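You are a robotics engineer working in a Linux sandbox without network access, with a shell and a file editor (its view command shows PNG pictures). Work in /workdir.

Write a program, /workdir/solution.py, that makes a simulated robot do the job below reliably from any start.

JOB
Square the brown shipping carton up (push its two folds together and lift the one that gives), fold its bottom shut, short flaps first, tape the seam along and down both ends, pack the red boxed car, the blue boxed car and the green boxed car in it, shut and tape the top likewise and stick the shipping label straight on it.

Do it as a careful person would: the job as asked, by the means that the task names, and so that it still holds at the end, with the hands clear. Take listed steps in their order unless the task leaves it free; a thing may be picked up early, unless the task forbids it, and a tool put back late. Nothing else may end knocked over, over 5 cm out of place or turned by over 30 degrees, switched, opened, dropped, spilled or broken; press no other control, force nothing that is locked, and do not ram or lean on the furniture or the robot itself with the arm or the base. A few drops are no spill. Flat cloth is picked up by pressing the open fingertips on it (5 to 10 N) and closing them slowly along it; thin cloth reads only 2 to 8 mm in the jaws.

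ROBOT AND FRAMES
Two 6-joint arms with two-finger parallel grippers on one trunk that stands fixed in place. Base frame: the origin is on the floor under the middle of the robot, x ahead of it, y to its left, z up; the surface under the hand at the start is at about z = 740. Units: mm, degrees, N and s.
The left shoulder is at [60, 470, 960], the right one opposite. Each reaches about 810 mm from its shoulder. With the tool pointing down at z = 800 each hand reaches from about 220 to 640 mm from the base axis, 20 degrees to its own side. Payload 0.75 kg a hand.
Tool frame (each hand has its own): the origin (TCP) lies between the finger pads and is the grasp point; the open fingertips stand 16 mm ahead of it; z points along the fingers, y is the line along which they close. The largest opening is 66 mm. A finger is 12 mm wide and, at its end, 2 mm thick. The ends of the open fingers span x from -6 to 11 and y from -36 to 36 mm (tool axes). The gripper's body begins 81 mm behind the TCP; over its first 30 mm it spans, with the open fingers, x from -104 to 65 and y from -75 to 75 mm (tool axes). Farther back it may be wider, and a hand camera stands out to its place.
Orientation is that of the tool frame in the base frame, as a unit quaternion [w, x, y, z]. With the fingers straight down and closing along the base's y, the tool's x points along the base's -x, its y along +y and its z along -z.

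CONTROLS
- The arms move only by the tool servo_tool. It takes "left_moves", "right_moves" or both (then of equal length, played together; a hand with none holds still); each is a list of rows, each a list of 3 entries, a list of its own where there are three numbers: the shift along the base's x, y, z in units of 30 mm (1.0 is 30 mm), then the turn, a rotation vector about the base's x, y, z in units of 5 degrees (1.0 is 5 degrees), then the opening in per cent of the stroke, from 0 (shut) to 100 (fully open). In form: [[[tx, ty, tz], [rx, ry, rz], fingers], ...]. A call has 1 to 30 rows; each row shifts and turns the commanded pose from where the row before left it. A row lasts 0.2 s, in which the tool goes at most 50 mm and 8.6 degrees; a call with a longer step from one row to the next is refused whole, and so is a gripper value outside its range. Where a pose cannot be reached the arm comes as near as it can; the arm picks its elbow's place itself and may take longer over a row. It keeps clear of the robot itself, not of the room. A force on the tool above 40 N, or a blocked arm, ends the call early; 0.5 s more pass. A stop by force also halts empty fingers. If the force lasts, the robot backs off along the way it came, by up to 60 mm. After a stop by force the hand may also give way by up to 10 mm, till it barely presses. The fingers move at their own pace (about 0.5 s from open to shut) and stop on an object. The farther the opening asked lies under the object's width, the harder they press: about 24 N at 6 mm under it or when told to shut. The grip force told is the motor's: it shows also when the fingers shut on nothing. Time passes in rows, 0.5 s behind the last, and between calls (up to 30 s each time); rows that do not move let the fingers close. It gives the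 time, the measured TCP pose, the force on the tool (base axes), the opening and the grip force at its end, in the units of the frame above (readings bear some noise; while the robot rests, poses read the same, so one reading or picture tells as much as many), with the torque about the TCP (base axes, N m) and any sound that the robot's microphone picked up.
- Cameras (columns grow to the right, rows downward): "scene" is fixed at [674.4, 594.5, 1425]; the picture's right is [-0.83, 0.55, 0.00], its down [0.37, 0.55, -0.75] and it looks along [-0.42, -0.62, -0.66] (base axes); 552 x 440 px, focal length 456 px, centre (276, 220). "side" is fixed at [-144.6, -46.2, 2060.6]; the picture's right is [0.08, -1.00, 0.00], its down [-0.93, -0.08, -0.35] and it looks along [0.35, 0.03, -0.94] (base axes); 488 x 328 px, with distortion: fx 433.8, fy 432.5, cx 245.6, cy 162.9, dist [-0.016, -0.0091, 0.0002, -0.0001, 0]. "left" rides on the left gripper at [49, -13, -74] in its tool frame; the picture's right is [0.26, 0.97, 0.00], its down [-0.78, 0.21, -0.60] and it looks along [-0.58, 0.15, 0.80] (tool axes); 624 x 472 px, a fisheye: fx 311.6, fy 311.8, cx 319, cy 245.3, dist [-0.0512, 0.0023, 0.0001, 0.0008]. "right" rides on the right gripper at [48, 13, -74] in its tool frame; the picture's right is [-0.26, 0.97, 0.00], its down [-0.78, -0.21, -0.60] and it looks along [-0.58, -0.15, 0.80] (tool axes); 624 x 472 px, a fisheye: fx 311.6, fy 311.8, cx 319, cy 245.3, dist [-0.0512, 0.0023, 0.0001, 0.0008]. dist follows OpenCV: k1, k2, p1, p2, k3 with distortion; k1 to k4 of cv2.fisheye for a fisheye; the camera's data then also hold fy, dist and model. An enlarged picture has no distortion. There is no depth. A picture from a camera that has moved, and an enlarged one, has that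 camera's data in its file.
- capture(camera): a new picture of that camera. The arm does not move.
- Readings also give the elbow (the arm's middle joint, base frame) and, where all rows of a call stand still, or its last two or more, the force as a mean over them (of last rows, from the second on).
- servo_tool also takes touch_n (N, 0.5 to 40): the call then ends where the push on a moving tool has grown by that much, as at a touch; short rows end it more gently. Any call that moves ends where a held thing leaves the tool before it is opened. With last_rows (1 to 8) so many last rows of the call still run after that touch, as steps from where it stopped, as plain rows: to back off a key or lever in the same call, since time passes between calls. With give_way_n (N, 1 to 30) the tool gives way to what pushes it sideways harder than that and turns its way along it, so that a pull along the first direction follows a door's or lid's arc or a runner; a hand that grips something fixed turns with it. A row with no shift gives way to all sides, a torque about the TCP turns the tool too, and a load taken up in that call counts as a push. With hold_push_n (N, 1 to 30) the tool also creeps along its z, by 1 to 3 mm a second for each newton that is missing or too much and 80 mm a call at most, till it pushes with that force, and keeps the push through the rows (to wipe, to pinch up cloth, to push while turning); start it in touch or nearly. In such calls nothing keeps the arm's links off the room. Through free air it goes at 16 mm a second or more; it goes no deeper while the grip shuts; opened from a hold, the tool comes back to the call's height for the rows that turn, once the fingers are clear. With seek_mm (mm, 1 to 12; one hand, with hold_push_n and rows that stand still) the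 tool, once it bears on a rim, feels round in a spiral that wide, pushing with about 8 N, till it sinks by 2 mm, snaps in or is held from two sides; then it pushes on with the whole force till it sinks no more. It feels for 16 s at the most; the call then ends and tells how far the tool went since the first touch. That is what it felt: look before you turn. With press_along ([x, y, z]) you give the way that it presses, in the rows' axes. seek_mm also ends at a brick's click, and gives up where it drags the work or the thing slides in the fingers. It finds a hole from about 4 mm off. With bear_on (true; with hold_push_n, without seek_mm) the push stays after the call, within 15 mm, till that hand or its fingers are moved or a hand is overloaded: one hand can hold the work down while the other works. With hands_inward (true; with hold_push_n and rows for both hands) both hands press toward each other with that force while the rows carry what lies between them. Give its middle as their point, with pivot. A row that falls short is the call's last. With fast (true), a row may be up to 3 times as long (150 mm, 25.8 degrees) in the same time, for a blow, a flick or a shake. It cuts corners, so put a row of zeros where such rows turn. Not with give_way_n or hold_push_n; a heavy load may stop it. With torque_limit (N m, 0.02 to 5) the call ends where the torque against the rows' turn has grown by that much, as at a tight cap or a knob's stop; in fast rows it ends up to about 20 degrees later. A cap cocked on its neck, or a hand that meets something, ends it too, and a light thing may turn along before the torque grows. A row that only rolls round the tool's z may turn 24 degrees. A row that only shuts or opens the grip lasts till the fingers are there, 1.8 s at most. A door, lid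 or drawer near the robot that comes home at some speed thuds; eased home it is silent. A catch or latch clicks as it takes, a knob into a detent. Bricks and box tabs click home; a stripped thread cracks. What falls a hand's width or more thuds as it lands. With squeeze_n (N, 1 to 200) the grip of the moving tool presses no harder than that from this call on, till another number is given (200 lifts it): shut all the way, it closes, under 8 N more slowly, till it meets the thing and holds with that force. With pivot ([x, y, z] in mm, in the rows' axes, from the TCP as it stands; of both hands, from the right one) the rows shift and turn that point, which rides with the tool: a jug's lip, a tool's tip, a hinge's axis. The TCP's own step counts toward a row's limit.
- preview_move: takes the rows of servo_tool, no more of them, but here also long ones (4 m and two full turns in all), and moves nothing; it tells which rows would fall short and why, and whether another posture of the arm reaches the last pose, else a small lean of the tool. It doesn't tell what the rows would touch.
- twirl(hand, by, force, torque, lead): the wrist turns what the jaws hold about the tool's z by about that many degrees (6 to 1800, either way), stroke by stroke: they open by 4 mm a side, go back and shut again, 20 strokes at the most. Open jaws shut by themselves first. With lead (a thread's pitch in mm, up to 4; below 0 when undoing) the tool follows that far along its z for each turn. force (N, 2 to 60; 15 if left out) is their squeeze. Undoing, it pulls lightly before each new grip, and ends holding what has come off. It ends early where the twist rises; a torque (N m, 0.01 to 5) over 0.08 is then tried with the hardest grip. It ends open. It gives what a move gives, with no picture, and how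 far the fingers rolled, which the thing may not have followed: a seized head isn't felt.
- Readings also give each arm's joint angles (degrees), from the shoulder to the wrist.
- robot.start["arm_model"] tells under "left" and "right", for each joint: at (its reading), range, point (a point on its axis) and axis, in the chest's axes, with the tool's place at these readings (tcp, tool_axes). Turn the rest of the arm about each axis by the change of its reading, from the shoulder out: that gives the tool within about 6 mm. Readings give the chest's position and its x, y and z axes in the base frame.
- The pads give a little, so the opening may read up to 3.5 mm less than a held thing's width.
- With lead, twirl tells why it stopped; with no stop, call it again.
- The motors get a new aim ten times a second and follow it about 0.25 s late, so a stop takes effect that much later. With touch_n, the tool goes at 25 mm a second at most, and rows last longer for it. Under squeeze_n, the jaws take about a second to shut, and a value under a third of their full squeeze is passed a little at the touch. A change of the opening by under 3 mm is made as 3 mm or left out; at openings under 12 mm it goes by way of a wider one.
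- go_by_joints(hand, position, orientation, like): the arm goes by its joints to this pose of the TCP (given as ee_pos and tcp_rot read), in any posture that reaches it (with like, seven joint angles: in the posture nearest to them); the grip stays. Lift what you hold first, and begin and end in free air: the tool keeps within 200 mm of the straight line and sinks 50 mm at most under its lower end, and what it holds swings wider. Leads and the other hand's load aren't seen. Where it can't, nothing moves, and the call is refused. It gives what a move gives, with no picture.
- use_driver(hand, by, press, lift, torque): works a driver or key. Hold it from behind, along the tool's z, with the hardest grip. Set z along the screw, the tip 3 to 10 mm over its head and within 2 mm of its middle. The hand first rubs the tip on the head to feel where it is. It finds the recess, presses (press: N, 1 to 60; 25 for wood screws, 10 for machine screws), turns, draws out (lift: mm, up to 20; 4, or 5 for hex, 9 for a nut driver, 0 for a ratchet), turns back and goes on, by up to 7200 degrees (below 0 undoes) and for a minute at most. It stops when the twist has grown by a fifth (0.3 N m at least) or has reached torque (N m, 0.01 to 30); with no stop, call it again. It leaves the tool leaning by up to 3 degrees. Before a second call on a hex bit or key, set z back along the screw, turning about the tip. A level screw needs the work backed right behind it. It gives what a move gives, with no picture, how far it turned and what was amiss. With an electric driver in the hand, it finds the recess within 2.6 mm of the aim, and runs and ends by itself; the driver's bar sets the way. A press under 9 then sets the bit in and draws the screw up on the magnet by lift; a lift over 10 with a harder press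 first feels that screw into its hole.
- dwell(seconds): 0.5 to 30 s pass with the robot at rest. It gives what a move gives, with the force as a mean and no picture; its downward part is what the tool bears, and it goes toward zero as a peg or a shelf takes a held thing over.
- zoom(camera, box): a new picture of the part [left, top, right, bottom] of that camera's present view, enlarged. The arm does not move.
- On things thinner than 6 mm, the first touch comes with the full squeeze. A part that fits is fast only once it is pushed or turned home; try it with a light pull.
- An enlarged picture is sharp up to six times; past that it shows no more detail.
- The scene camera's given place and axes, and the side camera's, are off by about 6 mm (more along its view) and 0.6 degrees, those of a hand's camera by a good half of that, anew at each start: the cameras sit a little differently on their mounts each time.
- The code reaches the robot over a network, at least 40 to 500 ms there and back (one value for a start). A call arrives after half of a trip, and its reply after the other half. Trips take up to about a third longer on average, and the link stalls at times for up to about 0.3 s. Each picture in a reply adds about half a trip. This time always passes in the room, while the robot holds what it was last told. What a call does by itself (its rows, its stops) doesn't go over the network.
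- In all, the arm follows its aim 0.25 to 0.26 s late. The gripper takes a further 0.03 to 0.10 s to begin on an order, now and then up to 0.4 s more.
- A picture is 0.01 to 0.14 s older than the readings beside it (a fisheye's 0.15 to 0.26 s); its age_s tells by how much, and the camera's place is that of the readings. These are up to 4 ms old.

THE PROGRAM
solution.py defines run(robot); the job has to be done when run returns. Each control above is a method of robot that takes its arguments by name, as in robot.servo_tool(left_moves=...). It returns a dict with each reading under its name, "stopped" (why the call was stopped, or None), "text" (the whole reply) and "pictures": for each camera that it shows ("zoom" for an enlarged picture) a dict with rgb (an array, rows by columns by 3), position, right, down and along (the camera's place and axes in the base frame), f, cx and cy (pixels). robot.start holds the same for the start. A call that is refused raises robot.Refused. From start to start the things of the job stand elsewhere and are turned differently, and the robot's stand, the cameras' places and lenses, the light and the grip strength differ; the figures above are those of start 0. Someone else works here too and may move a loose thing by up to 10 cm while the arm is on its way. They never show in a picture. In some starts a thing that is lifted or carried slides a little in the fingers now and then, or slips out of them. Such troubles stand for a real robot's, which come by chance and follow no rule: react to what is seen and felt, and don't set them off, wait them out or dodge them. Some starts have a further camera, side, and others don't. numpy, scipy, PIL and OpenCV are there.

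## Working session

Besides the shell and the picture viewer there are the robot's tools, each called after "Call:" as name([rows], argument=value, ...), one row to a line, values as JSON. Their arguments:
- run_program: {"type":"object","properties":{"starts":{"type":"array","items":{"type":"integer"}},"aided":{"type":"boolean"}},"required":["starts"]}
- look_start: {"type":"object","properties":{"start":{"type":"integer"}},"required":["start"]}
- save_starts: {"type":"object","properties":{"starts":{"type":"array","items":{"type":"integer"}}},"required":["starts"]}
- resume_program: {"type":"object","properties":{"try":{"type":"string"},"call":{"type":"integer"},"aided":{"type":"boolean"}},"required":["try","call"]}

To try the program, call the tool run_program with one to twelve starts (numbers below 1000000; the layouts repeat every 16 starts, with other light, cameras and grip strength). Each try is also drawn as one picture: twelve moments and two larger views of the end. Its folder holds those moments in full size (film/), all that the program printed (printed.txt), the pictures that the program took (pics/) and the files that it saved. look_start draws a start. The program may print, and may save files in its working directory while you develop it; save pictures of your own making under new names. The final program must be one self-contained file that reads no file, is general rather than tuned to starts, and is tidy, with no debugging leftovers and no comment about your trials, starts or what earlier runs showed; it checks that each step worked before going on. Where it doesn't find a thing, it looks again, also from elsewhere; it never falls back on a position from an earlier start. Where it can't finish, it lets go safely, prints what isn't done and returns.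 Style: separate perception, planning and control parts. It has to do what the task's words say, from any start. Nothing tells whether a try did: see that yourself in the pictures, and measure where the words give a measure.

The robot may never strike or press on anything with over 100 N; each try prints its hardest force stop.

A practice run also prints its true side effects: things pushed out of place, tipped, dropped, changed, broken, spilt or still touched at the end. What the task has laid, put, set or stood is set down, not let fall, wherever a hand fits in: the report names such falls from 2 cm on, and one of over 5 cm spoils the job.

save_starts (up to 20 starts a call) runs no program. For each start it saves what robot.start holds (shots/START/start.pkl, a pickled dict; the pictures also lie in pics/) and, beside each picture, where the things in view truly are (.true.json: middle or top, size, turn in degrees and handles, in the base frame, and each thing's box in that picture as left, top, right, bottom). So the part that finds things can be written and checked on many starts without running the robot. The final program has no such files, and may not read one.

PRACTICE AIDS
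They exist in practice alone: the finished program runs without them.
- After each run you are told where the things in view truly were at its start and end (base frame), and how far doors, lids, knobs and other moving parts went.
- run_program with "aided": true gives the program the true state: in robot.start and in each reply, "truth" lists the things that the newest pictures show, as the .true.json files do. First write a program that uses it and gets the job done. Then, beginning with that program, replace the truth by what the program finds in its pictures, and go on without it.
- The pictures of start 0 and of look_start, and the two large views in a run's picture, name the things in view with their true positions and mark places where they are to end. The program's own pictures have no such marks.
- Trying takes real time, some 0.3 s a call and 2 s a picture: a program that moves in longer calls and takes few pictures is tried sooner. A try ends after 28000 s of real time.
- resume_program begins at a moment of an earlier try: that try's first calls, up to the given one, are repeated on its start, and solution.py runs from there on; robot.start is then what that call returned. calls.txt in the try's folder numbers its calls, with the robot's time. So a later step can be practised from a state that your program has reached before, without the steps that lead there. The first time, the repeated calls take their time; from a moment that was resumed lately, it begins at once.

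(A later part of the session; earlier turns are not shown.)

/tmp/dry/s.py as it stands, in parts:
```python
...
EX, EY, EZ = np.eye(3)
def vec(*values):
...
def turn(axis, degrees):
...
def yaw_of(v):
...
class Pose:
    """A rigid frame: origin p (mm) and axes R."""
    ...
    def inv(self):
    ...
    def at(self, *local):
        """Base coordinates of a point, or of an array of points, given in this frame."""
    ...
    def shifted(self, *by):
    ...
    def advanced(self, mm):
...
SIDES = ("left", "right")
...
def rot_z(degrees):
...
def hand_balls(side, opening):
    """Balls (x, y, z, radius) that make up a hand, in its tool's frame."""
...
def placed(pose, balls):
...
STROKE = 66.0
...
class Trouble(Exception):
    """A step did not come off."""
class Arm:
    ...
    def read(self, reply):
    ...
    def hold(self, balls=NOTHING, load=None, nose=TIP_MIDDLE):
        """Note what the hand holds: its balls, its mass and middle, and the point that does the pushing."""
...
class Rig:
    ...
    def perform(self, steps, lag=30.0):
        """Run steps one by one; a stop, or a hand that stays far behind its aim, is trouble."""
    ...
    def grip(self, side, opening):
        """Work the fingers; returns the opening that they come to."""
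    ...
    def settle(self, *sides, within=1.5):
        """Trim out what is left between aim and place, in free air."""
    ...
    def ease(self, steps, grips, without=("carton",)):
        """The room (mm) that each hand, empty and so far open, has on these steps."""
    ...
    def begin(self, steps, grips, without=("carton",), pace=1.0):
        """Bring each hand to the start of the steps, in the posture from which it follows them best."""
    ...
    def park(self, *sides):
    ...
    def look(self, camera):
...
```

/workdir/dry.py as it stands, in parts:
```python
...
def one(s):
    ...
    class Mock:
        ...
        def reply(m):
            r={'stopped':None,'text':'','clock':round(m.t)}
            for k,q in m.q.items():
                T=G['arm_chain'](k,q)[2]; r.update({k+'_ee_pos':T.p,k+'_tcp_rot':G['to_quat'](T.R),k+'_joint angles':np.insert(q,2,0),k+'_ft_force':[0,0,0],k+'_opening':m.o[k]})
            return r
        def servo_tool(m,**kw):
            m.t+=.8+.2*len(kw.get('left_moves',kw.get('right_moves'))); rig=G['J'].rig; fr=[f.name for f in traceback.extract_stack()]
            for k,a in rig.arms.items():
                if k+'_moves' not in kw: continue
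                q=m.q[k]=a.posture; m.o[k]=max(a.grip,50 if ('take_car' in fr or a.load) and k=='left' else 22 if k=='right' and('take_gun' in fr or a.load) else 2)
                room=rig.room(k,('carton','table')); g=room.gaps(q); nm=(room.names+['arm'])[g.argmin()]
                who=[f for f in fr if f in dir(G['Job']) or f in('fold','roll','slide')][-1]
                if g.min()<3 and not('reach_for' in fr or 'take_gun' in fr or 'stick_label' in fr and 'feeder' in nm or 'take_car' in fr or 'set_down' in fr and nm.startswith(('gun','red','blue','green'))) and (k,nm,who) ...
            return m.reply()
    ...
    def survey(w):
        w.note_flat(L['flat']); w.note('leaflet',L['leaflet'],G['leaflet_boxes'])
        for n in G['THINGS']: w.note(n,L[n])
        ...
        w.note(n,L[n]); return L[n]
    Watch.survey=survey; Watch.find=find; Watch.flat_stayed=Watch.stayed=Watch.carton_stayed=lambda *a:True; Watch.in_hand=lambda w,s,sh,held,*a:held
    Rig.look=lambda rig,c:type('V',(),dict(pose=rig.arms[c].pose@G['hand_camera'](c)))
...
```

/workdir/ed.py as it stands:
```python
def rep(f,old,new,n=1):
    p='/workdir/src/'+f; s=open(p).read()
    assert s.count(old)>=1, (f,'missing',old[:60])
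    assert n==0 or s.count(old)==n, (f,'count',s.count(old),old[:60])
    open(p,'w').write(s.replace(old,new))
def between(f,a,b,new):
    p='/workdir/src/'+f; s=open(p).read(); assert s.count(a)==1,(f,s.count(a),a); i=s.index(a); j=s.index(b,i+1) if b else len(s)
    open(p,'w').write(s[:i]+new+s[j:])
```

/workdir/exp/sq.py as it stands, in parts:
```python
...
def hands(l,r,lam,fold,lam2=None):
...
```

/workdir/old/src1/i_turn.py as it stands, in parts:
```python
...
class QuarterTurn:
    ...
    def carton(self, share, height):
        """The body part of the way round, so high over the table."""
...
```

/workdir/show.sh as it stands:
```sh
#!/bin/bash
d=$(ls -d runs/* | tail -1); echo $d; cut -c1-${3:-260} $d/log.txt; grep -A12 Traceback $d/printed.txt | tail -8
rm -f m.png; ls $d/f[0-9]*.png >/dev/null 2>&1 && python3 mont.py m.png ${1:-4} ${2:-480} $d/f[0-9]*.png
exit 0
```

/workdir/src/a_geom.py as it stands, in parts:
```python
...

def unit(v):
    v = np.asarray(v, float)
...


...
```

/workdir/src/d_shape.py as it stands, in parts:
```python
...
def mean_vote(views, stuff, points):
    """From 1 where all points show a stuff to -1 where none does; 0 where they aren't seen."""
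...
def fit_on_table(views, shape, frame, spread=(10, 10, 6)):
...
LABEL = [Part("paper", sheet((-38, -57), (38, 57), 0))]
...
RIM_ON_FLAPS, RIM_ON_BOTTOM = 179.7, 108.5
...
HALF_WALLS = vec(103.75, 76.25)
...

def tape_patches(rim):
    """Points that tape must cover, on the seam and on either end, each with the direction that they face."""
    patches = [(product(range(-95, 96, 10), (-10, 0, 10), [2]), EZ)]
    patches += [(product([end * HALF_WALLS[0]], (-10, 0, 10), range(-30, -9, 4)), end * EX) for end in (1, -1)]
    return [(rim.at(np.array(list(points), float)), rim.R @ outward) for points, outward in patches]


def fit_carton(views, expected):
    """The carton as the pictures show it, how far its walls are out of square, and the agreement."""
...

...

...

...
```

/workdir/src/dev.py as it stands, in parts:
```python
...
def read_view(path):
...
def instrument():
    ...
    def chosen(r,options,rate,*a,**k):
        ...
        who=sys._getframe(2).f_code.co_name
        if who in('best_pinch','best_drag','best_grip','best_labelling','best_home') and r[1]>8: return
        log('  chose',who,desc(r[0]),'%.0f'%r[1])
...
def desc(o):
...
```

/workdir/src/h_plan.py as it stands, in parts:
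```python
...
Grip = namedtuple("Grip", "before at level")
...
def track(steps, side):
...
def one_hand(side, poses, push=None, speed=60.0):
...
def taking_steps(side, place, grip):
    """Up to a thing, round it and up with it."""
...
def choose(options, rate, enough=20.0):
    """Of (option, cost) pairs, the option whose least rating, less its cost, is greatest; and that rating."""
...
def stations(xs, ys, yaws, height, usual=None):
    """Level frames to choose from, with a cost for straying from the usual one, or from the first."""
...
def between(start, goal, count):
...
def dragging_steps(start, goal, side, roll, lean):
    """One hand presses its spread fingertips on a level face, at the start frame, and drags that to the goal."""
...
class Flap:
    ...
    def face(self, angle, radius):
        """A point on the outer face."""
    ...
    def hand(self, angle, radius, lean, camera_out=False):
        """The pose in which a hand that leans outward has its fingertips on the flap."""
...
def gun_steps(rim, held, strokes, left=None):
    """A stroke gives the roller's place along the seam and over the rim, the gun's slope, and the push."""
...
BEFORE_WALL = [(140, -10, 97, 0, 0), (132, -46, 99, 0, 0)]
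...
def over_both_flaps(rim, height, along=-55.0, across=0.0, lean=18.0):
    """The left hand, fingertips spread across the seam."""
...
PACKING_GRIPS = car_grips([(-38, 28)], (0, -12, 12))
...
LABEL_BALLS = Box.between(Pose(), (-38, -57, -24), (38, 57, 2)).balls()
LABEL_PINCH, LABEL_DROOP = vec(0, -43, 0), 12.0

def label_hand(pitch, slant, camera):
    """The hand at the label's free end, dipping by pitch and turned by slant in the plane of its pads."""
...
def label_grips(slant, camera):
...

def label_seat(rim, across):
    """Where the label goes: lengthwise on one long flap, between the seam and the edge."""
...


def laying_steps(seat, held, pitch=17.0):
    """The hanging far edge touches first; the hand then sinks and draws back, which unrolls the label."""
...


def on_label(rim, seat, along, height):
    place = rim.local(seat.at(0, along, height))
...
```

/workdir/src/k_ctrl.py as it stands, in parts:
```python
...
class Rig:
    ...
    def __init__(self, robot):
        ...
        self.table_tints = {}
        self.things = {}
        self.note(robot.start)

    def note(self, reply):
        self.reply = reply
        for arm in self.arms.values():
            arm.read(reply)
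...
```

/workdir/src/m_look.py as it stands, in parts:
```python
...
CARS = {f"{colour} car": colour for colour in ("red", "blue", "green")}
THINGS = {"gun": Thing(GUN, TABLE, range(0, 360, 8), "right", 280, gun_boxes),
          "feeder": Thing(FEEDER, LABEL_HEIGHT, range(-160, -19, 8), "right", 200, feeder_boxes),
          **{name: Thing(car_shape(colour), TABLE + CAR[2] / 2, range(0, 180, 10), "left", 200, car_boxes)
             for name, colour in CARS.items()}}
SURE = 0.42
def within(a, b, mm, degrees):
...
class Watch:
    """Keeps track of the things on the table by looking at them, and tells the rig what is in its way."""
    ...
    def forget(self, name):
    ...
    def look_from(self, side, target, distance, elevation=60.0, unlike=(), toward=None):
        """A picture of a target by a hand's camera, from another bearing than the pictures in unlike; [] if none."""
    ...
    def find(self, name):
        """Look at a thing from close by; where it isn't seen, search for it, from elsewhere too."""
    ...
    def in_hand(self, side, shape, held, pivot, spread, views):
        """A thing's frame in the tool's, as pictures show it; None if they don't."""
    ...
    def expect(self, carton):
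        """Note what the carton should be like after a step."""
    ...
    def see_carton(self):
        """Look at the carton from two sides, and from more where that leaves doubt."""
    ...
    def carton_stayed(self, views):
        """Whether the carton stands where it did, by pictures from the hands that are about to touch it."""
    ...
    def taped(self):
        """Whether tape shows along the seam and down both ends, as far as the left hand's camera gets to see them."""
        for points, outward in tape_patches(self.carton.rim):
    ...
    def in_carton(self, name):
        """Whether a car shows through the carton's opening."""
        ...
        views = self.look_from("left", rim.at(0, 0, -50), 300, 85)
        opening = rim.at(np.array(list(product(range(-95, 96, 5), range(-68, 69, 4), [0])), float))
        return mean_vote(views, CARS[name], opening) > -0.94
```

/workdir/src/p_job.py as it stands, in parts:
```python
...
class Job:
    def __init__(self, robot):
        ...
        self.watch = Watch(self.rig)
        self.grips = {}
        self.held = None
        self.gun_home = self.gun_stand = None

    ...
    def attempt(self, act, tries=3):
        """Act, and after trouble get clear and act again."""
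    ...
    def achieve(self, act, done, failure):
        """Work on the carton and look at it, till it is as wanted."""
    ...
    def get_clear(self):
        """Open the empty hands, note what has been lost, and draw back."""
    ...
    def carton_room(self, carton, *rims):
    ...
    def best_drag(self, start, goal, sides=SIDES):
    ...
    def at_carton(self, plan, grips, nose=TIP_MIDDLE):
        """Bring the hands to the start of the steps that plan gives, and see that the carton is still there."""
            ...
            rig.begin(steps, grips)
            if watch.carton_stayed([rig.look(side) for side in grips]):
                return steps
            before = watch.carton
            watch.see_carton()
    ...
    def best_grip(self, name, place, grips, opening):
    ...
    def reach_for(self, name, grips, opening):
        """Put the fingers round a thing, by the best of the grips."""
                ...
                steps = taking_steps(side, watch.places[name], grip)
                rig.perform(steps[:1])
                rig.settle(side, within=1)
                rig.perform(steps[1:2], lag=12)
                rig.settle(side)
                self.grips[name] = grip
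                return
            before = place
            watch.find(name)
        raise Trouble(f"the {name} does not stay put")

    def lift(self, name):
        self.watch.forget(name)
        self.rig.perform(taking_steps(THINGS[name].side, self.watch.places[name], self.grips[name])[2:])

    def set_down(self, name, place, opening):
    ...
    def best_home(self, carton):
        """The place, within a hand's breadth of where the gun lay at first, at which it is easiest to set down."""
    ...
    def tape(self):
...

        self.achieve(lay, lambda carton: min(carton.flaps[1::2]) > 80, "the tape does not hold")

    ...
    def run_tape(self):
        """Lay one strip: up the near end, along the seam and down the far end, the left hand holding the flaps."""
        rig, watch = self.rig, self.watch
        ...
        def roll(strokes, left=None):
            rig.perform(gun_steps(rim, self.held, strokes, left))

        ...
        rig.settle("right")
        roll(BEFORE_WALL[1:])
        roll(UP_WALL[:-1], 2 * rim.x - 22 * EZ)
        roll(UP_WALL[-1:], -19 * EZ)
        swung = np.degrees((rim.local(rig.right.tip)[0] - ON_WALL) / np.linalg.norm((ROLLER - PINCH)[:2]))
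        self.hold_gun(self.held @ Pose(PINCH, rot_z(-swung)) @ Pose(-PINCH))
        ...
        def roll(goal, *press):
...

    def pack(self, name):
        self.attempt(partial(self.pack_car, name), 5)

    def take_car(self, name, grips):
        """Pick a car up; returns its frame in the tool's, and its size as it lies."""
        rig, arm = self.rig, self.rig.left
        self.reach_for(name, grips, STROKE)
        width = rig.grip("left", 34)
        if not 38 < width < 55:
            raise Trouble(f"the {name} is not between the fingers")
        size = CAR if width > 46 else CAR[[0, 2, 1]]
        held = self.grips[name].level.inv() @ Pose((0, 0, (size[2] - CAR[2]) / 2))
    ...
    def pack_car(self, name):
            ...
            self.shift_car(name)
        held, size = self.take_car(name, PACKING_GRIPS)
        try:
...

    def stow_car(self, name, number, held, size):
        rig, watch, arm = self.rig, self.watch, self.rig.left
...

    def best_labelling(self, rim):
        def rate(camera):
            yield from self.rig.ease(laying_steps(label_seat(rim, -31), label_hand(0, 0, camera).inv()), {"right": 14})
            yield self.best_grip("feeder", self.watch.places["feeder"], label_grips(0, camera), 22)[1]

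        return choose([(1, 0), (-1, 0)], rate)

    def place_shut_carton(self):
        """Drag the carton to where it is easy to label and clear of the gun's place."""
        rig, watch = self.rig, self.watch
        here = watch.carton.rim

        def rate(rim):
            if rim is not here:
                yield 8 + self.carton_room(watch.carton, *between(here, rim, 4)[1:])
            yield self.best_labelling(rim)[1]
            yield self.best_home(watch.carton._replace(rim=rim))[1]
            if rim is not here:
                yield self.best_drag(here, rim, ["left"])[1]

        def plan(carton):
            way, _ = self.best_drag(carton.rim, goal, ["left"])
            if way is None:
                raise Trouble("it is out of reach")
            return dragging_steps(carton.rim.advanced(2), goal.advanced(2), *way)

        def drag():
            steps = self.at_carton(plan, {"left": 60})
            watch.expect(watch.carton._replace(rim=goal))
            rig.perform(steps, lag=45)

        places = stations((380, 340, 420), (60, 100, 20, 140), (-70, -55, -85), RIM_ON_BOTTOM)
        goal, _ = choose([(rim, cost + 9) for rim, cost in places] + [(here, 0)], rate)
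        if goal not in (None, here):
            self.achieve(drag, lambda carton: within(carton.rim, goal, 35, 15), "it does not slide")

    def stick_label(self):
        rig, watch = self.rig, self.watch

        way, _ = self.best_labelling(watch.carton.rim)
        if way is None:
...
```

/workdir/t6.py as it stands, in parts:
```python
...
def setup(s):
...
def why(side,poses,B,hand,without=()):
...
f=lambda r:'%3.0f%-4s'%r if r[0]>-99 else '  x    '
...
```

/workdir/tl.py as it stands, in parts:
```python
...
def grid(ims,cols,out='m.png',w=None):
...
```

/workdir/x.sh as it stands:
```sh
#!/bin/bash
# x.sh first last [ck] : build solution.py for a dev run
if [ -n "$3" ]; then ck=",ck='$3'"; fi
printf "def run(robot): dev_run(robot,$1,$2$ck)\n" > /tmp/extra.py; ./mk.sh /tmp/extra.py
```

```bash
cd /workdir; cat > /tmp/e.py <<'E'
from ed import *
rep('m_look.py','return mean_vote(views, CARS[name], opening) > -0.94','return bool(views) and mean_vote(views, CARS[name], opening) > -0.94')
rep('p_job.py','''        self.grips = {}
''','''        self.grips = {}
        self.carried = {}
''')
rep('p_job.py','''            if watch.carton_stayed([rig.look(side) for side in grips]):
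                return steps
''','''            views = [rig.look(side) for side in grips if not len(rig.arms[side].burden)]
            if watch.carton_stayed(views or watch.look_from("right", watch.carton.rim.p, 360, 45, toward=-90)):
                return steps
''')
rep('p_job.py','''    def lift(self, name):
        self.watch.forget(name)
''','''    def lift(self, name):
        self.watch.forget(name)
        self.carried[THINGS[name].side] = name
''')
rep('p_job.py','''        rig.perform(steps[:1])

    # ------------------------------------------------------------ squaring''','''        rig.perform(steps[:1])

    def let_go(self):
        """Put back what the hands hold, and take them clear."""
        self.get_clear()
        for side, name in self.carried.items():
            if len(self.rig.arms[side].burden):
                self.set_down(name, self.watch.places[name], 45 if name == "gun" else STROKE)
        self.rig.park(*SIDES)

    # ------------------------------------------------------------ squaring''')
rep('p_job.py','''        self.achieve(lay, lambda carton: min(carton.flaps[1::2]) > 80, "the tape does not hold")''',
'''        self.achieve(lay, lambda carton: min(carton.flaps[1::2]) > 80 and self.watch.taped(), "the tape does not hold")''')
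rep('p_job.py','''            rig.perform(gun_steps(rim, self.held, strokes, left))''','''            rig.perform(gun_steps(rim, self.held, strokes, left), lag=38)''')
between('p_job.py','    def pack(self, name):','    def take_car','''    def pack(self, name):
        for _ in range(5):
            try:
                self.pack_car(name)
            except Trouble:
                self.let_go()
            if self.watch.in_carton(name):
                return
        raise Trouble("it does not get into the carton")

''')
between('p_job.py','''        held, size = self.take_car(name, PACKING_GRIPS)''','    def stow_car','''        self.stow_car(name, number, *self.take_car(name, PACKING_GRIPS))

''')
between('p_job.py','    def best_labelling',None,'''    def best_labelling(self, rim):
        """The hand's slant and the side of its camera with which the label is best taken and laid."""
        def rate(way):
            yield from self.rig.ease(laying_steps(label_seat(rim), label_hand(0, *way).inv()), {"right": 14})
            yield self.best_grip("feeder", self.watch.places["feeder"], label_grips(*way), 22)[1]

        return choose([((slant, camera), abs(slant) / 5) for slant in (0, 12, 24, 36, -12) for camera in (1, -1)], rate)

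    def place_shut_carton(self):
        """Drag the carton to where it can be labelled and is clear of the gun's place, unless it stands so."""
        rig, watch = self.rig, self.watch

        def rate(rim):
            here = watch.carton.rim
            if rim is not here:
                yield 8 + self.carton_room(watch.carton, *between(here, rim, 4)[1:])
            yield self.best_home(watch.carton._replace(rim=rim))[1]
            yield self.best_labelling(rim)[1]
            if rim is not here:
                yield self.best_drag(here, rim, ["left"])[1]

        def plan(goal, carton):
            way, _ = self.best_drag(carton.rim, goal, ["left"])
            if way is None:
                raise Trouble("it is out of reach")
            return dragging_steps(carton.rim.advanced(2), goal.advanced(2), *way)

        def drag(goal):
            steps = self.at_carton(partial(plan, goal), {"left": 60})
            watch.expect(watch.carton._replace(rim=goal))
            rig.perform(steps, lag=45)

        for _ in range(3):
            places = stations((360, 330, 400), (60, 20, 100, 140), (-55, -40, -70), RIM_ON_BOTTOM)
            goal, _ = choose([(rim, cost + 12) for rim, cost in places] + [(watch.carton.rim, 0)], rate)
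            if goal in (None, watch.carton.rim):
                return
            self.achieve(partial(drag, goal), lambda carton: True, "it does not slide")

    def stick_label(self):
        rig, watch = self.rig, self.watch
        held = self.attempt(self.take_label)
        rim = watch.carton.rim
        seat = label_seat(rim)
        laying = laying_steps(seat, held)
        rig.perform(laying[:2])
        rig.settle("right", within=1)
        rig.perform(laying[2:])
        rig.right.hold()

        rig.begin(one_hand("left", [on_label(rim, DABS[0], 50), on_label(rim, DABS[-1], 0)]), {"left": 44})
        rig.perform(dabbing_steps(rim, DABS[0])[:-1])
        rig.grip("right", 14)
        rig.perform(leaving_steps(seat, laying[-1].hands["right"]))
        rig.park("right")
        rig.perform(dabbing_steps(rim, DABS[0])[-1:] + [step for along in DABS[1:] for step in dabbing_steps(rim, along)])
        rig.perform(one_hand("left", [on_label(rim, DABS[-1], 70)]))
        straight = watch.label_lies(seat)
        rig.park("left")
        if not straight:
            raise Trouble("it is not seen to lie straight")

    def take_label(self):
        """Bring the label from the feeder to above its seat; returns its frame in the tool's."""
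        rig, watch = self.rig, self.watch
        way, _ = self.best_labelling(watch.carton.rim)
        if way is None:
            raise Trouble("it is out of reach")
        held = label_hand(0, *way).inv()
        if not len(rig.right.burden):
            rig.park("left")
            watch.find("feeder")
            self.reach_for("feeder", label_grips(*way), 22)
            rig.grip("right", 0)
            rig.perform([taking_steps("right", watch.places["feeder"], self.grips["feeder"])[2]._replace(speed=40)])
            rig.right.hold(placed(held, LABEL_BALLS))
        for _ in range(3):
            seat = label_seat(watch.carton.rim)
            rig.begin(laying_steps(seat, held), {"right": 0}, pace=0.6)
            views = watch.look_from("left", seat.at(0, 0, 30), 270, 65)
            if watch.carton_stayed(views):
                break
            watch.see_carton()
        seen = watch.in_hand("right", LABEL, drooping(held), LABEL_PINCH, (3, 3, 0, 6, 0, 3), views)
        if seen is None:
            rig.right.hold()
            raise Trouble("it is not between the fingers")
        slip = held.inv() @ seen
        return held @ Pose(slip.at(LABEL_PINCH), rot_z(yaw_of(slip.x))) @ Pose(-LABEL_PINCH)


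def run(robot):
    job = Job(robot)
    stages = job.stages()
    for number, (name, stage) in enumerate(stages):
        try:
            stage()
        except (Trouble, robot.Refused) as trouble:
            print(f"Gave up {name}: {trouble}. Not done: " + "; ".join(name for name, _ in stages[number:]))
            try:
                job.let_go()
            except (Trouble, robot.Refused) as further:
                print(f"The hands are not clear: {further}")
            return
    print("The carton is packed, taped and labelled.")
''')
between('h_plan.py','def label_seat','def laying_steps','''def drooping(label):
    return label @ Pose(LABEL_PINCH, turn(EX, -LABEL_DROOP)) @ Pose(-LABEL_PINCH)


def label_seat(rim):
    """Where the label goes: lengthwise on one long flap, between the seam and the edge."""
    return rim @ Pose((0, LABEL_ACROSS, 2.2), rot_z(90))


''')
rep('h_plan.py','LABEL_PINCH, LABEL_DROOP = vec(0, -43, 0), 12.0','''LABEL_PINCH, LABEL_DROOP, LABEL_ACROSS = vec(0, -43, 0), 12.0, -31.0
DABS = (-30, -48, -12, 4, 20, 35, 49)''')
between('h_plan.py','def on_label',None,'''def leaving_steps(seat, hand):
    """Draw the open fingers off the label's end."""
    away = hand.shifted(-43 * seat.y)
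    return one_hand("right", [away], speed=25) + one_hand("right", [away.shifted(0, 0, 50)])


def on_label(rim, along, height):
    return over_both_flaps(rim, 2.2 + height, along, LABEL_ACROSS, 25.0)


def dabbing_steps(rim, along):
    """The left hand presses the label down at one place, and lifts."""
    above, on = on_label(rim, along, 18), on_label(rim, along, 0)
    return one_hand("left", [above, on], np.zeros(3), 50) + one_hand("left", [on], -8 * EZ) + one_hand("left", [above], np.zeros(3))
''')
open('src/m_look.py','a').write('''
    def label_lies(self, seat):
        """Whether the label is seen on its seat, and straight."""
        views = []
        for _ in range(2):
            views += self.look_from("left", seat.p, 250, 70, views)
            fit = fit_on_table(views, LABEL, seat)
            if fit.agreement > SURE - 0.1 and within(fit.frame, seat, 25, 8):
                return True
        return False
''')
rep('dev.py',"if who in('best_pinch'","if who in('best_pinch'")
E
PYTHONPATH=. python3 /tmp/e.py
python3 - <<'E'
s=open('/workdir/dry.py').read()
s=s.replace("Watch.flat_stayed=Watch.stayed=Watch.carton_stayed=lambda *a:True;","Watch.flat_stayed=Watch.stayed=Watch.carton_stayed=lambda *a:True; G['mean_vote']=lambda v,*a:(v or out.append('  WARN no view '+a[0])) and 1 or 0;")
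s=s.replace("or 'stick_label' in fr and 'feeder' in nm","or 'stick_label' in fr and 'feeder' in nm")
open('/workdir/dry.py','w').write(s)
E
python3 dry.py 1 2 -c | cut -c1-600
```

```text
1 1159s cpu36 (365,-335,740)-50:20 (479,-5,749)-103:14 (430,10,920)-114:20 (430,10,920)-114:20 (345,-35,920)-24:20 [(405,-15,740)-8:-1]:18 (405,10,848)-115:20 (405,10,848)-102:20 (360,-35,848)-24:20 (360,-35,848)-24:18 [12:-1]:8 
   WARN no view tape
2 1212s cpu43 (365,-335,740)-50:20 (410,100,749)-75:14 (430,10,920)-114:20 (430,10,920)-114:20 (345,-35,920)-24:20 [(405,-15,740)-8:-1]:18 (405,10,848)-115:20 (405,10,848)-102:20 (360,-15,848)-24:20 (330,60,848)-55:18 (330,60,848)-55:20 
   WARN no view tape
```

```bash
cd /workdir; cat > /tmp/e.py <<'E'
from ed import *
between('d_shape.py','def tape_patches','def fit_carton','''def tape_patches(rim):
    """Points that tape must cover, on the seam and on the end at -x, each with the direction that they face."""
    return [(rim.at(lattice(range(-95, 96, 10), (-10, 0, 10), [2])), rim.z),
            (rim.at(lattice([-HALF_WALLS[0]], (-10, 0, 10), range(-30, -9, 4))), -rim.x)]


''')
rep('a_geom.py','def unit(v):','''def lattice(*axes):
    return np.array(list(product(*axes)), float)


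def unit(v):''')
rep('m_look.py','rim.at(np.array(list(product(range(-95, 96, 5), range(-68, 69, 4), [0])), float))','rim.at(lattice(range(-95, 96, 5), range(-68, 69, 4), [0]))')
rep('m_look.py',"Whether tape shows along the seam and down both ends, as far as the left hand's camera gets to see them.","Whether tape shows along the seam and down the end at which it was torn off.")
rep('k_ctrl.py','''        self.reply = reply
''','''        self.sounds += "".join(line for line in reply.get("text", "").splitlines() if line.startswith("heard"))
''')
rep('k_ctrl.py','''        self.things = {}
''','''        self.things = {}
        self.sounds = ""
''')
rep('p_job.py','''        roll(BEFORE_WALL[1:])
''','''        rig.sounds = ""
        roll(BEFORE_WALL[1:])
''')
rep('p_job.py','''        swung = np''','''        if "rip" not in rig.sounds:
            raise Trouble("the tape does not catch")
        swung = np''')
rep('p_job.py','Lay one strip: up the near end, along the seam and down the far end','Lay one strip: up the far end, along the seam and down the near end')
E
PYTHONPATH=. python3 /tmp/e.py; grep -n "\.reply" src/*.py; sed -i "s/r={'stopped':None,'text':'',/r={'stopped':None,'text':'heard: rip',/" dry.py; ./x.sh 12 13 084_start1
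```

```text
(no output)
```

Call:
resume_program(try="084_start1", call=515, aided=true)

```text
start 1: the program ran to its end; ended at 1357 s after 150 calls; force stops 0; side effects: none; picture: runs/085_start1/film.png
truly, at the start (base frame, mm): brown shipping carton middle [495.0, 66.0, 742.0], turned -103.0 degrees; red boxed car middle [405.0, 366.0, 761.0], turned -53.0 degrees; brown shipping carton inside top [449.0, 76.0, 816.0], turned -103.0 degrees; blue boxed car middle [659.0, 246.0, 761.0], turned -18.0 degrees; green boxed car middle [543.0, 375.0, 761.0], turned -80.0 degrees; shipping label middle [643.0, -376.0, 815.0], turned -59.0 degrees; brown shipping carton left bottom flap middle [417.0, 112.0, 748.0], turned to 0.0 degrees (shut 90.0, open 0.0); brown shipping carton back bottom flap middle [375.0, -56.0, 751.0], turned to 0.0 degrees (shut 90.0, open 0.0); brown shipping carton front bottom flap middle [407.0, 86.0, 742.0], turned to 0.0 degrees (shut 90.0, open 0.0); brown shipping carton left wall middle [501.0, 93.0, 748.0], turned to 2.0 degrees (shut 90.0, open 0.0); brown shipping carton back wall middle [463.0, -75.0, 751.0], turned to 178.0 degrees (shut 90.0, open 0.0); brown shipping carton left top flap middle [585.0, 74.0, 748.0], turned to 0.0 degrees (shut 90.0, open 0.0); brown shipping carton front top flap middle [583.0, 46.0, 742.0], turned to 0.0 degrees (shut 90.0, open 0.0); brown shipping carton back top flap middle [551.0, -95.0, 751.0], turned to 0.0 degrees (shut 90.0, open 0.0)
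truly, at the end (base frame, mm): brown shipping carton middle [344.0, -101.0, 795.0], turned 164.0 degrees; red boxed car middle [426.0, -50.0, 769.0], turned -112.0 degrees; brown shipping carton inside top [365.0, -29.0, 748.0], turned 164.0 degrees; blue boxed car middle [298.0, -3.0, 769.0], turned -106.0 degrees; green boxed car middle [362.0, -24.0, 767.0], turned -107.0 degrees; shipping label middle [360.0, -58.0, 850.0], turned 72.0 degrees; red tape gun middle [404.0, -348.0, 769.0], turned -70.0 degrees; guide pillar middle [405.0, -595.0, 775.0], turned -90.0 degrees; guide pillar middle [405.0, -655.0, 775.0], turned -90.0 degrees; cavity insert middle [485.0, -600.0, 753.0], turned 86.0 degrees; brown shipping carton front top flap middle [354.0, -65.0, 848.0], turned to 90.2 degrees (shut 90.0, open 0.0); cavity insert middle [485.0, -675.0, 753.0], turned -90.0 degrees; cavity insert middle [560.0, -600.0, 753.0], turned -87.0 degrees; brown shipping carton left top flap middle [427.0, -47.0, 844.0], turned to 89.9 degrees (shut 90.0, open 0.0)
truly, parts that move: brown shipping carton left bottom flap turns from 90 (shut) to 0 (open) degrees: 0 at the start, 0 to 134.2 on the way, 89.7 at the end; brown shipping carton back bottom flap turns from 90 (shut) to 0 (open) degrees: 0 at the start, 0 to 90.3 on the way, 90 at the end; brown shipping carton front bottom flap turns from 90 (shut) to 0 (open) degrees: 0 at the start, 0 to 90.3 on the way, 90 at the end; brown shipping carton left wall turns from 90 (shut) to 0 (open) degrees: 2 at the start, 2 to 90.5 on the way, 89.9 at the end; brown shipping carton back wall turns from 90 (shut) to 0 (open) degrees: 178 at the start, 89.5 to 178 on the way, 90.1 at the end; brown shipping carton left top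 flap turns from 90 (shut) to 0 (open) degrees: 0 at the start, 0 to 134.2 on the way, 89.9 at the end; brown shipping carton front top flap turns from 90 (shut) to 0 (open) degrees: 0 at the start, -44.3 to 90.3 on the way, 90.2 at the end; brown shipping carton back top flap turns from 90 (shut) to 0 (open) degrees: 0 at the start, -44.7 to 90.4 on the way, 90.1 at the end
```

```bash
cd /workdir; ./show.sh 4 480 250; cat runs/085_start1/printed.txt | tail -5; ls runs/085_start1/*.view | xargs -n1 basename | tr '\n' ' '
```

```text
runs/085_start1
STAGE 12 taping the top call 515 clock 1059.2 cpu 1
  fit stayed tape 0518r (367,-335,740)-50 d [1.7 0.  0.5] a0.82 err(2,-2,0) 1 tilt0
   do reach_for 2058 #519 (1,-1,1)
   do reach_for 2060 #521 (0,-1,1)
   grip right 0 21.9
   do lift 2071 #523 (0,-2,3)
  fit carton_stayed card 0525l (365,-36,848)-18 d [ 5.9 -1.3 -1.2] a0.76 
   do run_tape 2329 #526 (2,-2,-1)
  fit in_hand tape 0531l,0532r (553,-70,970)-164 d [ 3.6  3.  -4.   1. ] a0.70 err(40,31,-17) 1 tilt86
   do roll 2333 #533 (-1,2,3)
   do roll 2333 #535 (-1,-3,-4)
    ! 536 servo_tool  ['heard: rip']
    ! 537 servo_tool  ['heard: rip']
    ! 538 servo_tool  ['heard: rip']
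   do roll 2333 #538 (6,-5,0) (5,-9,-1) (5,-9,0)
   do roll 2333 #539 (6,-8,-3)
    ! 544 servo_tool  ['heard: rip']
    ! 545 servo_tool  ['heard: rip, rip']
   do roll 2333 #546 (0,-4,-3) (5,-8,-4) (9,-10,-1) (9,-10,1) (8,-8,0) (2,-4,0) (2,-4,0)
   do run_tape 2350 #547 (0,-1,2)
    ! 551 servo_tool  ['heard: rip, rip, rip']
   do roll 2333 #551 (0,-2,-1)
   do run_tape 2353 #552 (2,0,-1)
   do run_tape 2355 #554 (1,-3,-1)
    ! 555 servo_tool  ['heard: rip, rip, rip, rip']
   do roll 2333 #559 (1,3,1) (14,0,13) (10,-1,9) (10,-1,8) (7,1,7)
    ! 560 servo_tool  ['heard: rip']
   do roll 2333 #561 (-10,6,4) (-12,4,0)
    ! 565 servo_tool  ['heard: snap']
   do roll 2333 #565 (2,-1,4) (1,-2,4) (1,-2,3) (0,-1,4)
   do run_tape 2359 #566 (1,2,2)
  carton 0572l,0574l (362,-31,848)-17 d (3,4,0) (80,90,80,90) skew0 a0.80 | bbf=90 btf=90.3 fbf=90 ftf=90.1 lbf=89.7 ltf=90 lw=90 rbf=89.7 rtf=90 err(-1,0) -1
  chose place_shut_carton (362,-31,848)-17 19
   do set_down 2078 #576 (0,0,-2)
   do set_down 2082 #578 (-1,-1,-1)
STAGE 13 sticking the label on call 579 clock 1198.4 cpu 7
  chose best_labelling [36 1] 3
  rated best_labelling [36 1] 28 3
  fit find dark 0582r (640,-377,815)-59 d [-0.3 -0.8 -0. ] a0.83 err(0,-1,0) 0 tilt0
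  chose best_grip G(-13,-52,8)(6,6,-5) 3
  rated best_grip G(-13,-52,8)(6,6,-5) 3
  tight reach_for right 3 5 gun roll step0.0 (17,29,122,-135,31,31)
  fit stayed dark 0584r (644,-376,815)-58 d [4.2 1.5 0.7] a0.57 err(5,1,0) 1 tilt0
   do reach_for 2058 #585 (0,-1,-3)
   do reach_for 2060 #588 (-1,-1,1)
   grip right 0 0.0
   do take_label 2545 #593 (-1,0,0)
  fit carton_stayed card 0599l (362,-20,848)-8 d [-0.  11.4  8.5] a0.25 
  carton 0601l,0603l (360,-32,848)-17 d (-2,-1,0) (80,91,80,93) skew-1 a0.79 | bbf=90 btf=90.3 fbf=90 ftf=90.1 lbf=89.7 ltf=90 lw=90 rbf=89.7 rtf=90 err(-3,-1) -1
  fit carton_stayed card 0606l (376,12,848)-20 d [16.3 44.6 -3.2] a0.42 
  carton 0608l,0610l (360,-31,848)-16 d (0,1,0) (80,93,80,95) skew-1 a0.73 | bbf=90 btf=90.3 fbf=90 ftf=90.1 lbf=89.7 ltf=90 lw=90 rbf=89.7 rtf=90 err(-2,0) 0
  fit carton_stayed card 0615l (359,-8,848)-2 d [-1.2 23.5 13.5] a0.18 
  carton 0617l,0619l (360,-31,848)-16 d (0,0,0) (80,93,80,95) skew-0 a0.72 | bbf=90 btf=90.3 fbf=90 ftf=90.1 lbf=89.7 ltf=90 lw=90 rbf=89.7 rtf=90 err(-2,0) 1
  fit in_hand paper 0615l (348,-64,922)77 d [-0.1 -1.3 -5.   3.9] a0.80 err(-4,-1,2) 3 tilt32
   do stick_label 2516 #621 (-1,0,3) (-1,0,0)
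   do stick_label 2518 #627 (-1,0,-3) (-2,-1,-2) (-2,-1,-5)
   do stick_label 2522 #631 (-1,0,-1) (0,0,-3) (0,0,-3)
   grip right 14 12.0
   do stick_label 2524 #634 (-2,0,-5) (-1,0,0)
   do stick_label 2526 #660 (-1,0,3) (0,0,2) (0,0,-3) (0,0,-2) (0,-1,2) (0,0,0) (0,1,-3) (0,1,-3) (0,0,3) (0,0,1) (0,1,-3) (0,0,-3) (0,-2,1) (0,-2,0) (-1,-1,-4) (-1,-1,-3) (-1,-3,2) (-1,-1,0) (-2,-1,-3) (-2,-1,-3) (-2,-3,1) (1,-1,0) (0,-1,-4) (0,-1,-
   do stick_label 2527 #661 (1,-1,-1)
  fit label_lies paper 0663l (357,-58,851)72 d [ 5.5  3.5 -2.9] a0.90 err(0,0,1) -0 tilt0
END call 665 clock 1357.0 cpu 20
v0518right.view v0525left.view v0531left.view v0532right.view v0572left.view v0574left.view v0582right.view v0584right.view v0599left.view v0601left.view v0603left.view v0606left.view v0608left.view v0610left.view v0615left.view v0617left.view v0619left.view v0663left.view 
```

View /workdir/runs/085_start1/film.png

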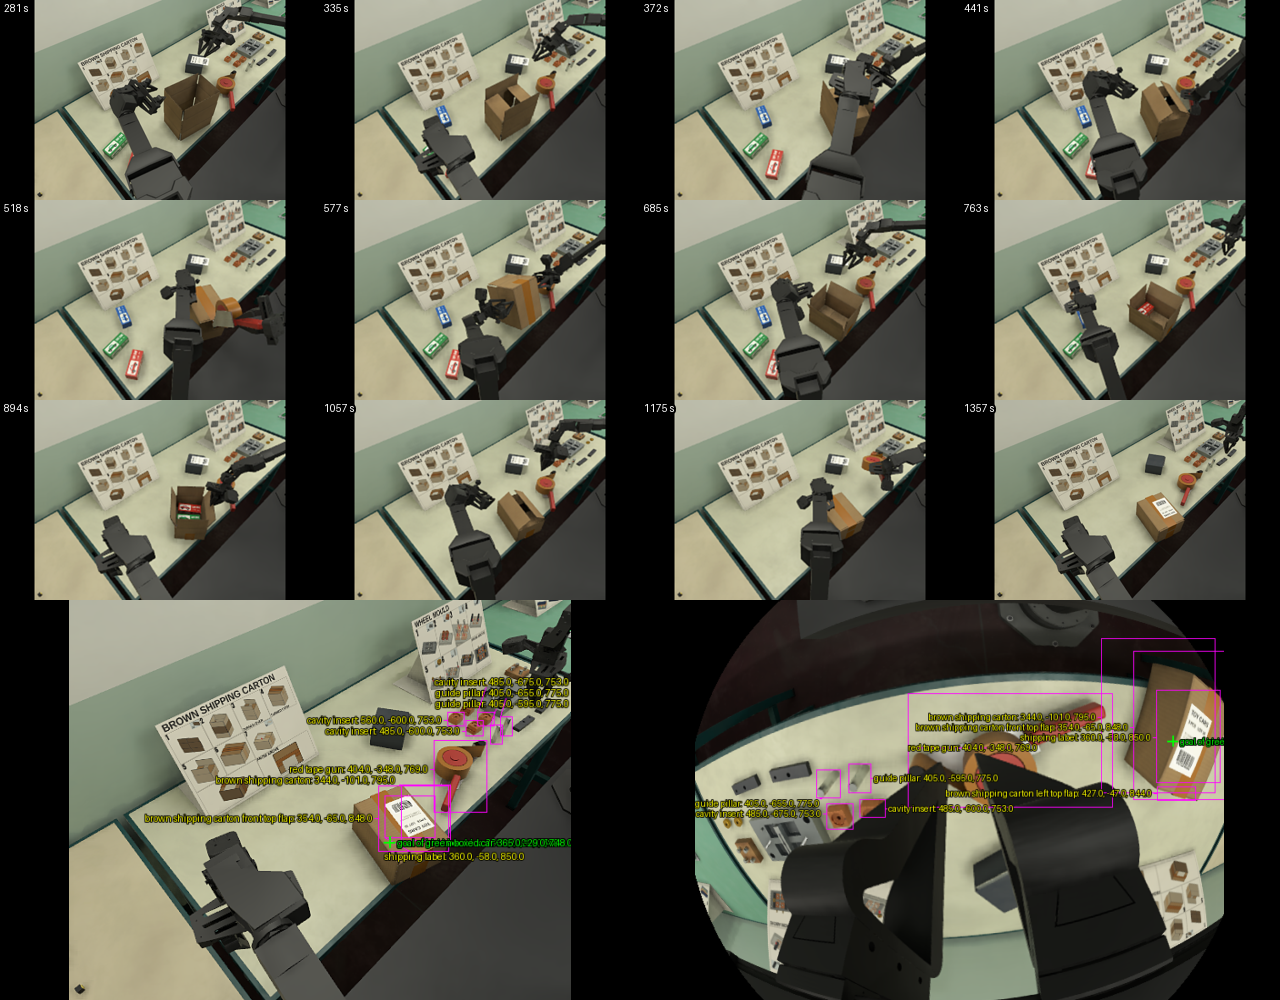

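```bash
cd /workdir; cat > t11.py <<'E'
from t6 import *
for s in (1,3,4,8,14,2):
  L,B=setup(s); print(s,desc(L['feeder']),desc(L['gun']))
  for pitch in (26,33,42,52):
    o=f"  {pitch} "
    for cam in (1,-1):
        o+='|'
        for sl in (0,12,24,36):
            p=label_hand(pitch,sl,cam); g=Grip(p.shifted(0,-30,0),p,p)
            o+=f(why('right',track(taking_steps('right',L['feeder'],g),'right'),B,hand_balls('right',22),('table','feeder')))+' '
    print(o)
E
python3 t11.py; cat > /tmp/a.py <<'E'
exec(open('/workdir/tl.py').read())
d='/workdir/runs/085_start1/'
ims=[read_view(d+n+'.view').rgb for n in ['v0584right','v0615left','v0663left','v0572left']]
grid(ims,2)
E
python3 /tmp/a.py
```

```text
1 (643,-376,815)-59 (387,-354,740)-70
  26 | 10gun   -5gun  -17gun- -23gun  | 12gun    8gun  -13gun- -20gun  
  33 | 17gun    5gun   -4gun  -12gun  | 19gun   15gun   -1gun-  -7gun  
  42 | 30-      x       x       3gun  | 30       x       x       8gun- 
  52 | 30-      x      13w     19gun  | 30       x      12w-    26gun- 
3 (598,-407,815)-60 (380,-399,740)-74
  26 |-10gun  -12gun  -17gun- -23gun  | -9gun  -11gun  -15gun- -20gun  
  33 |  5gun    1gun   -4gun- -12gun  |  5gun    3gun   -1gun-  -7gun  
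  42 | 20gun-  10w-     x       3gun  | 20gun   12w      x       8gun- 
  52 | 27gun-   x      12w     16gun  | 28gun    x      10w-    19gun- 
4 (584,-281,815)-66 (388,-319,740)-72
  26 |-10gun  -12gun  -17gun  -17gun  |-10gun  -11gun  -15gun  -16gun  
  33 |  5gun    1gun   -4gun   -4gun  |  5gun    3gun   -1gun   -7gun  
  42 |  x      14gun   12gun    7gun  |  x      14w-    14gun-   8gun- 
  52 |  x      16w     19gun   15gun  |  x      14w-    20gun-  18gun- 
8 (557,-245,815)-60 (338,-340,740)-70
  26 |-10gun  -12gun  -13gun    2gun  |-10gun  -11gun  -10gun   -9gun  
  33 |  5gun    2gun    1gun    6gun  |  5gun    3gun    1gun    1gun  
  42 |  x      13w     19gun   18gun  |  x      11w-    17gun-  18gun- 
  52 |  x      13w     30      30     |  x      12w-    30-     30-    
14 (497,-310,815)-62 (293,-317,740)-73
  26 |-10gun  -12gun  -17gun  -23gun  |-10gun  -11gun- -15gun  -20gun  
  33 |  5gun    1gun   -4gun  -12gun  |  5gun    3gun   -1gun   -7gun  
  42 | 10w-     9w     12gun    3gun  | 12w      x      14gun-   8gun- 
  52 |  x      10w     18gun   15gun  |  x       9w-    20gun-  17gun- 
2 (587,-175,815)-87 (323,-215,740)-68
  26 |-10gun   -8gun    5gun   25j    |-10gun   -9gun   -6gun    9j    
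  33 |  5gun    5gun   11gun   27gun  |  5gun    6gun    6gun-  17gun- 
  42 | 23gun   23gun   25gun   29j    | 23gun-  23gun-  24gun-  29gun- 
  52 | 30      30      30      26j    | 30-     30-     30-     29j-   
```

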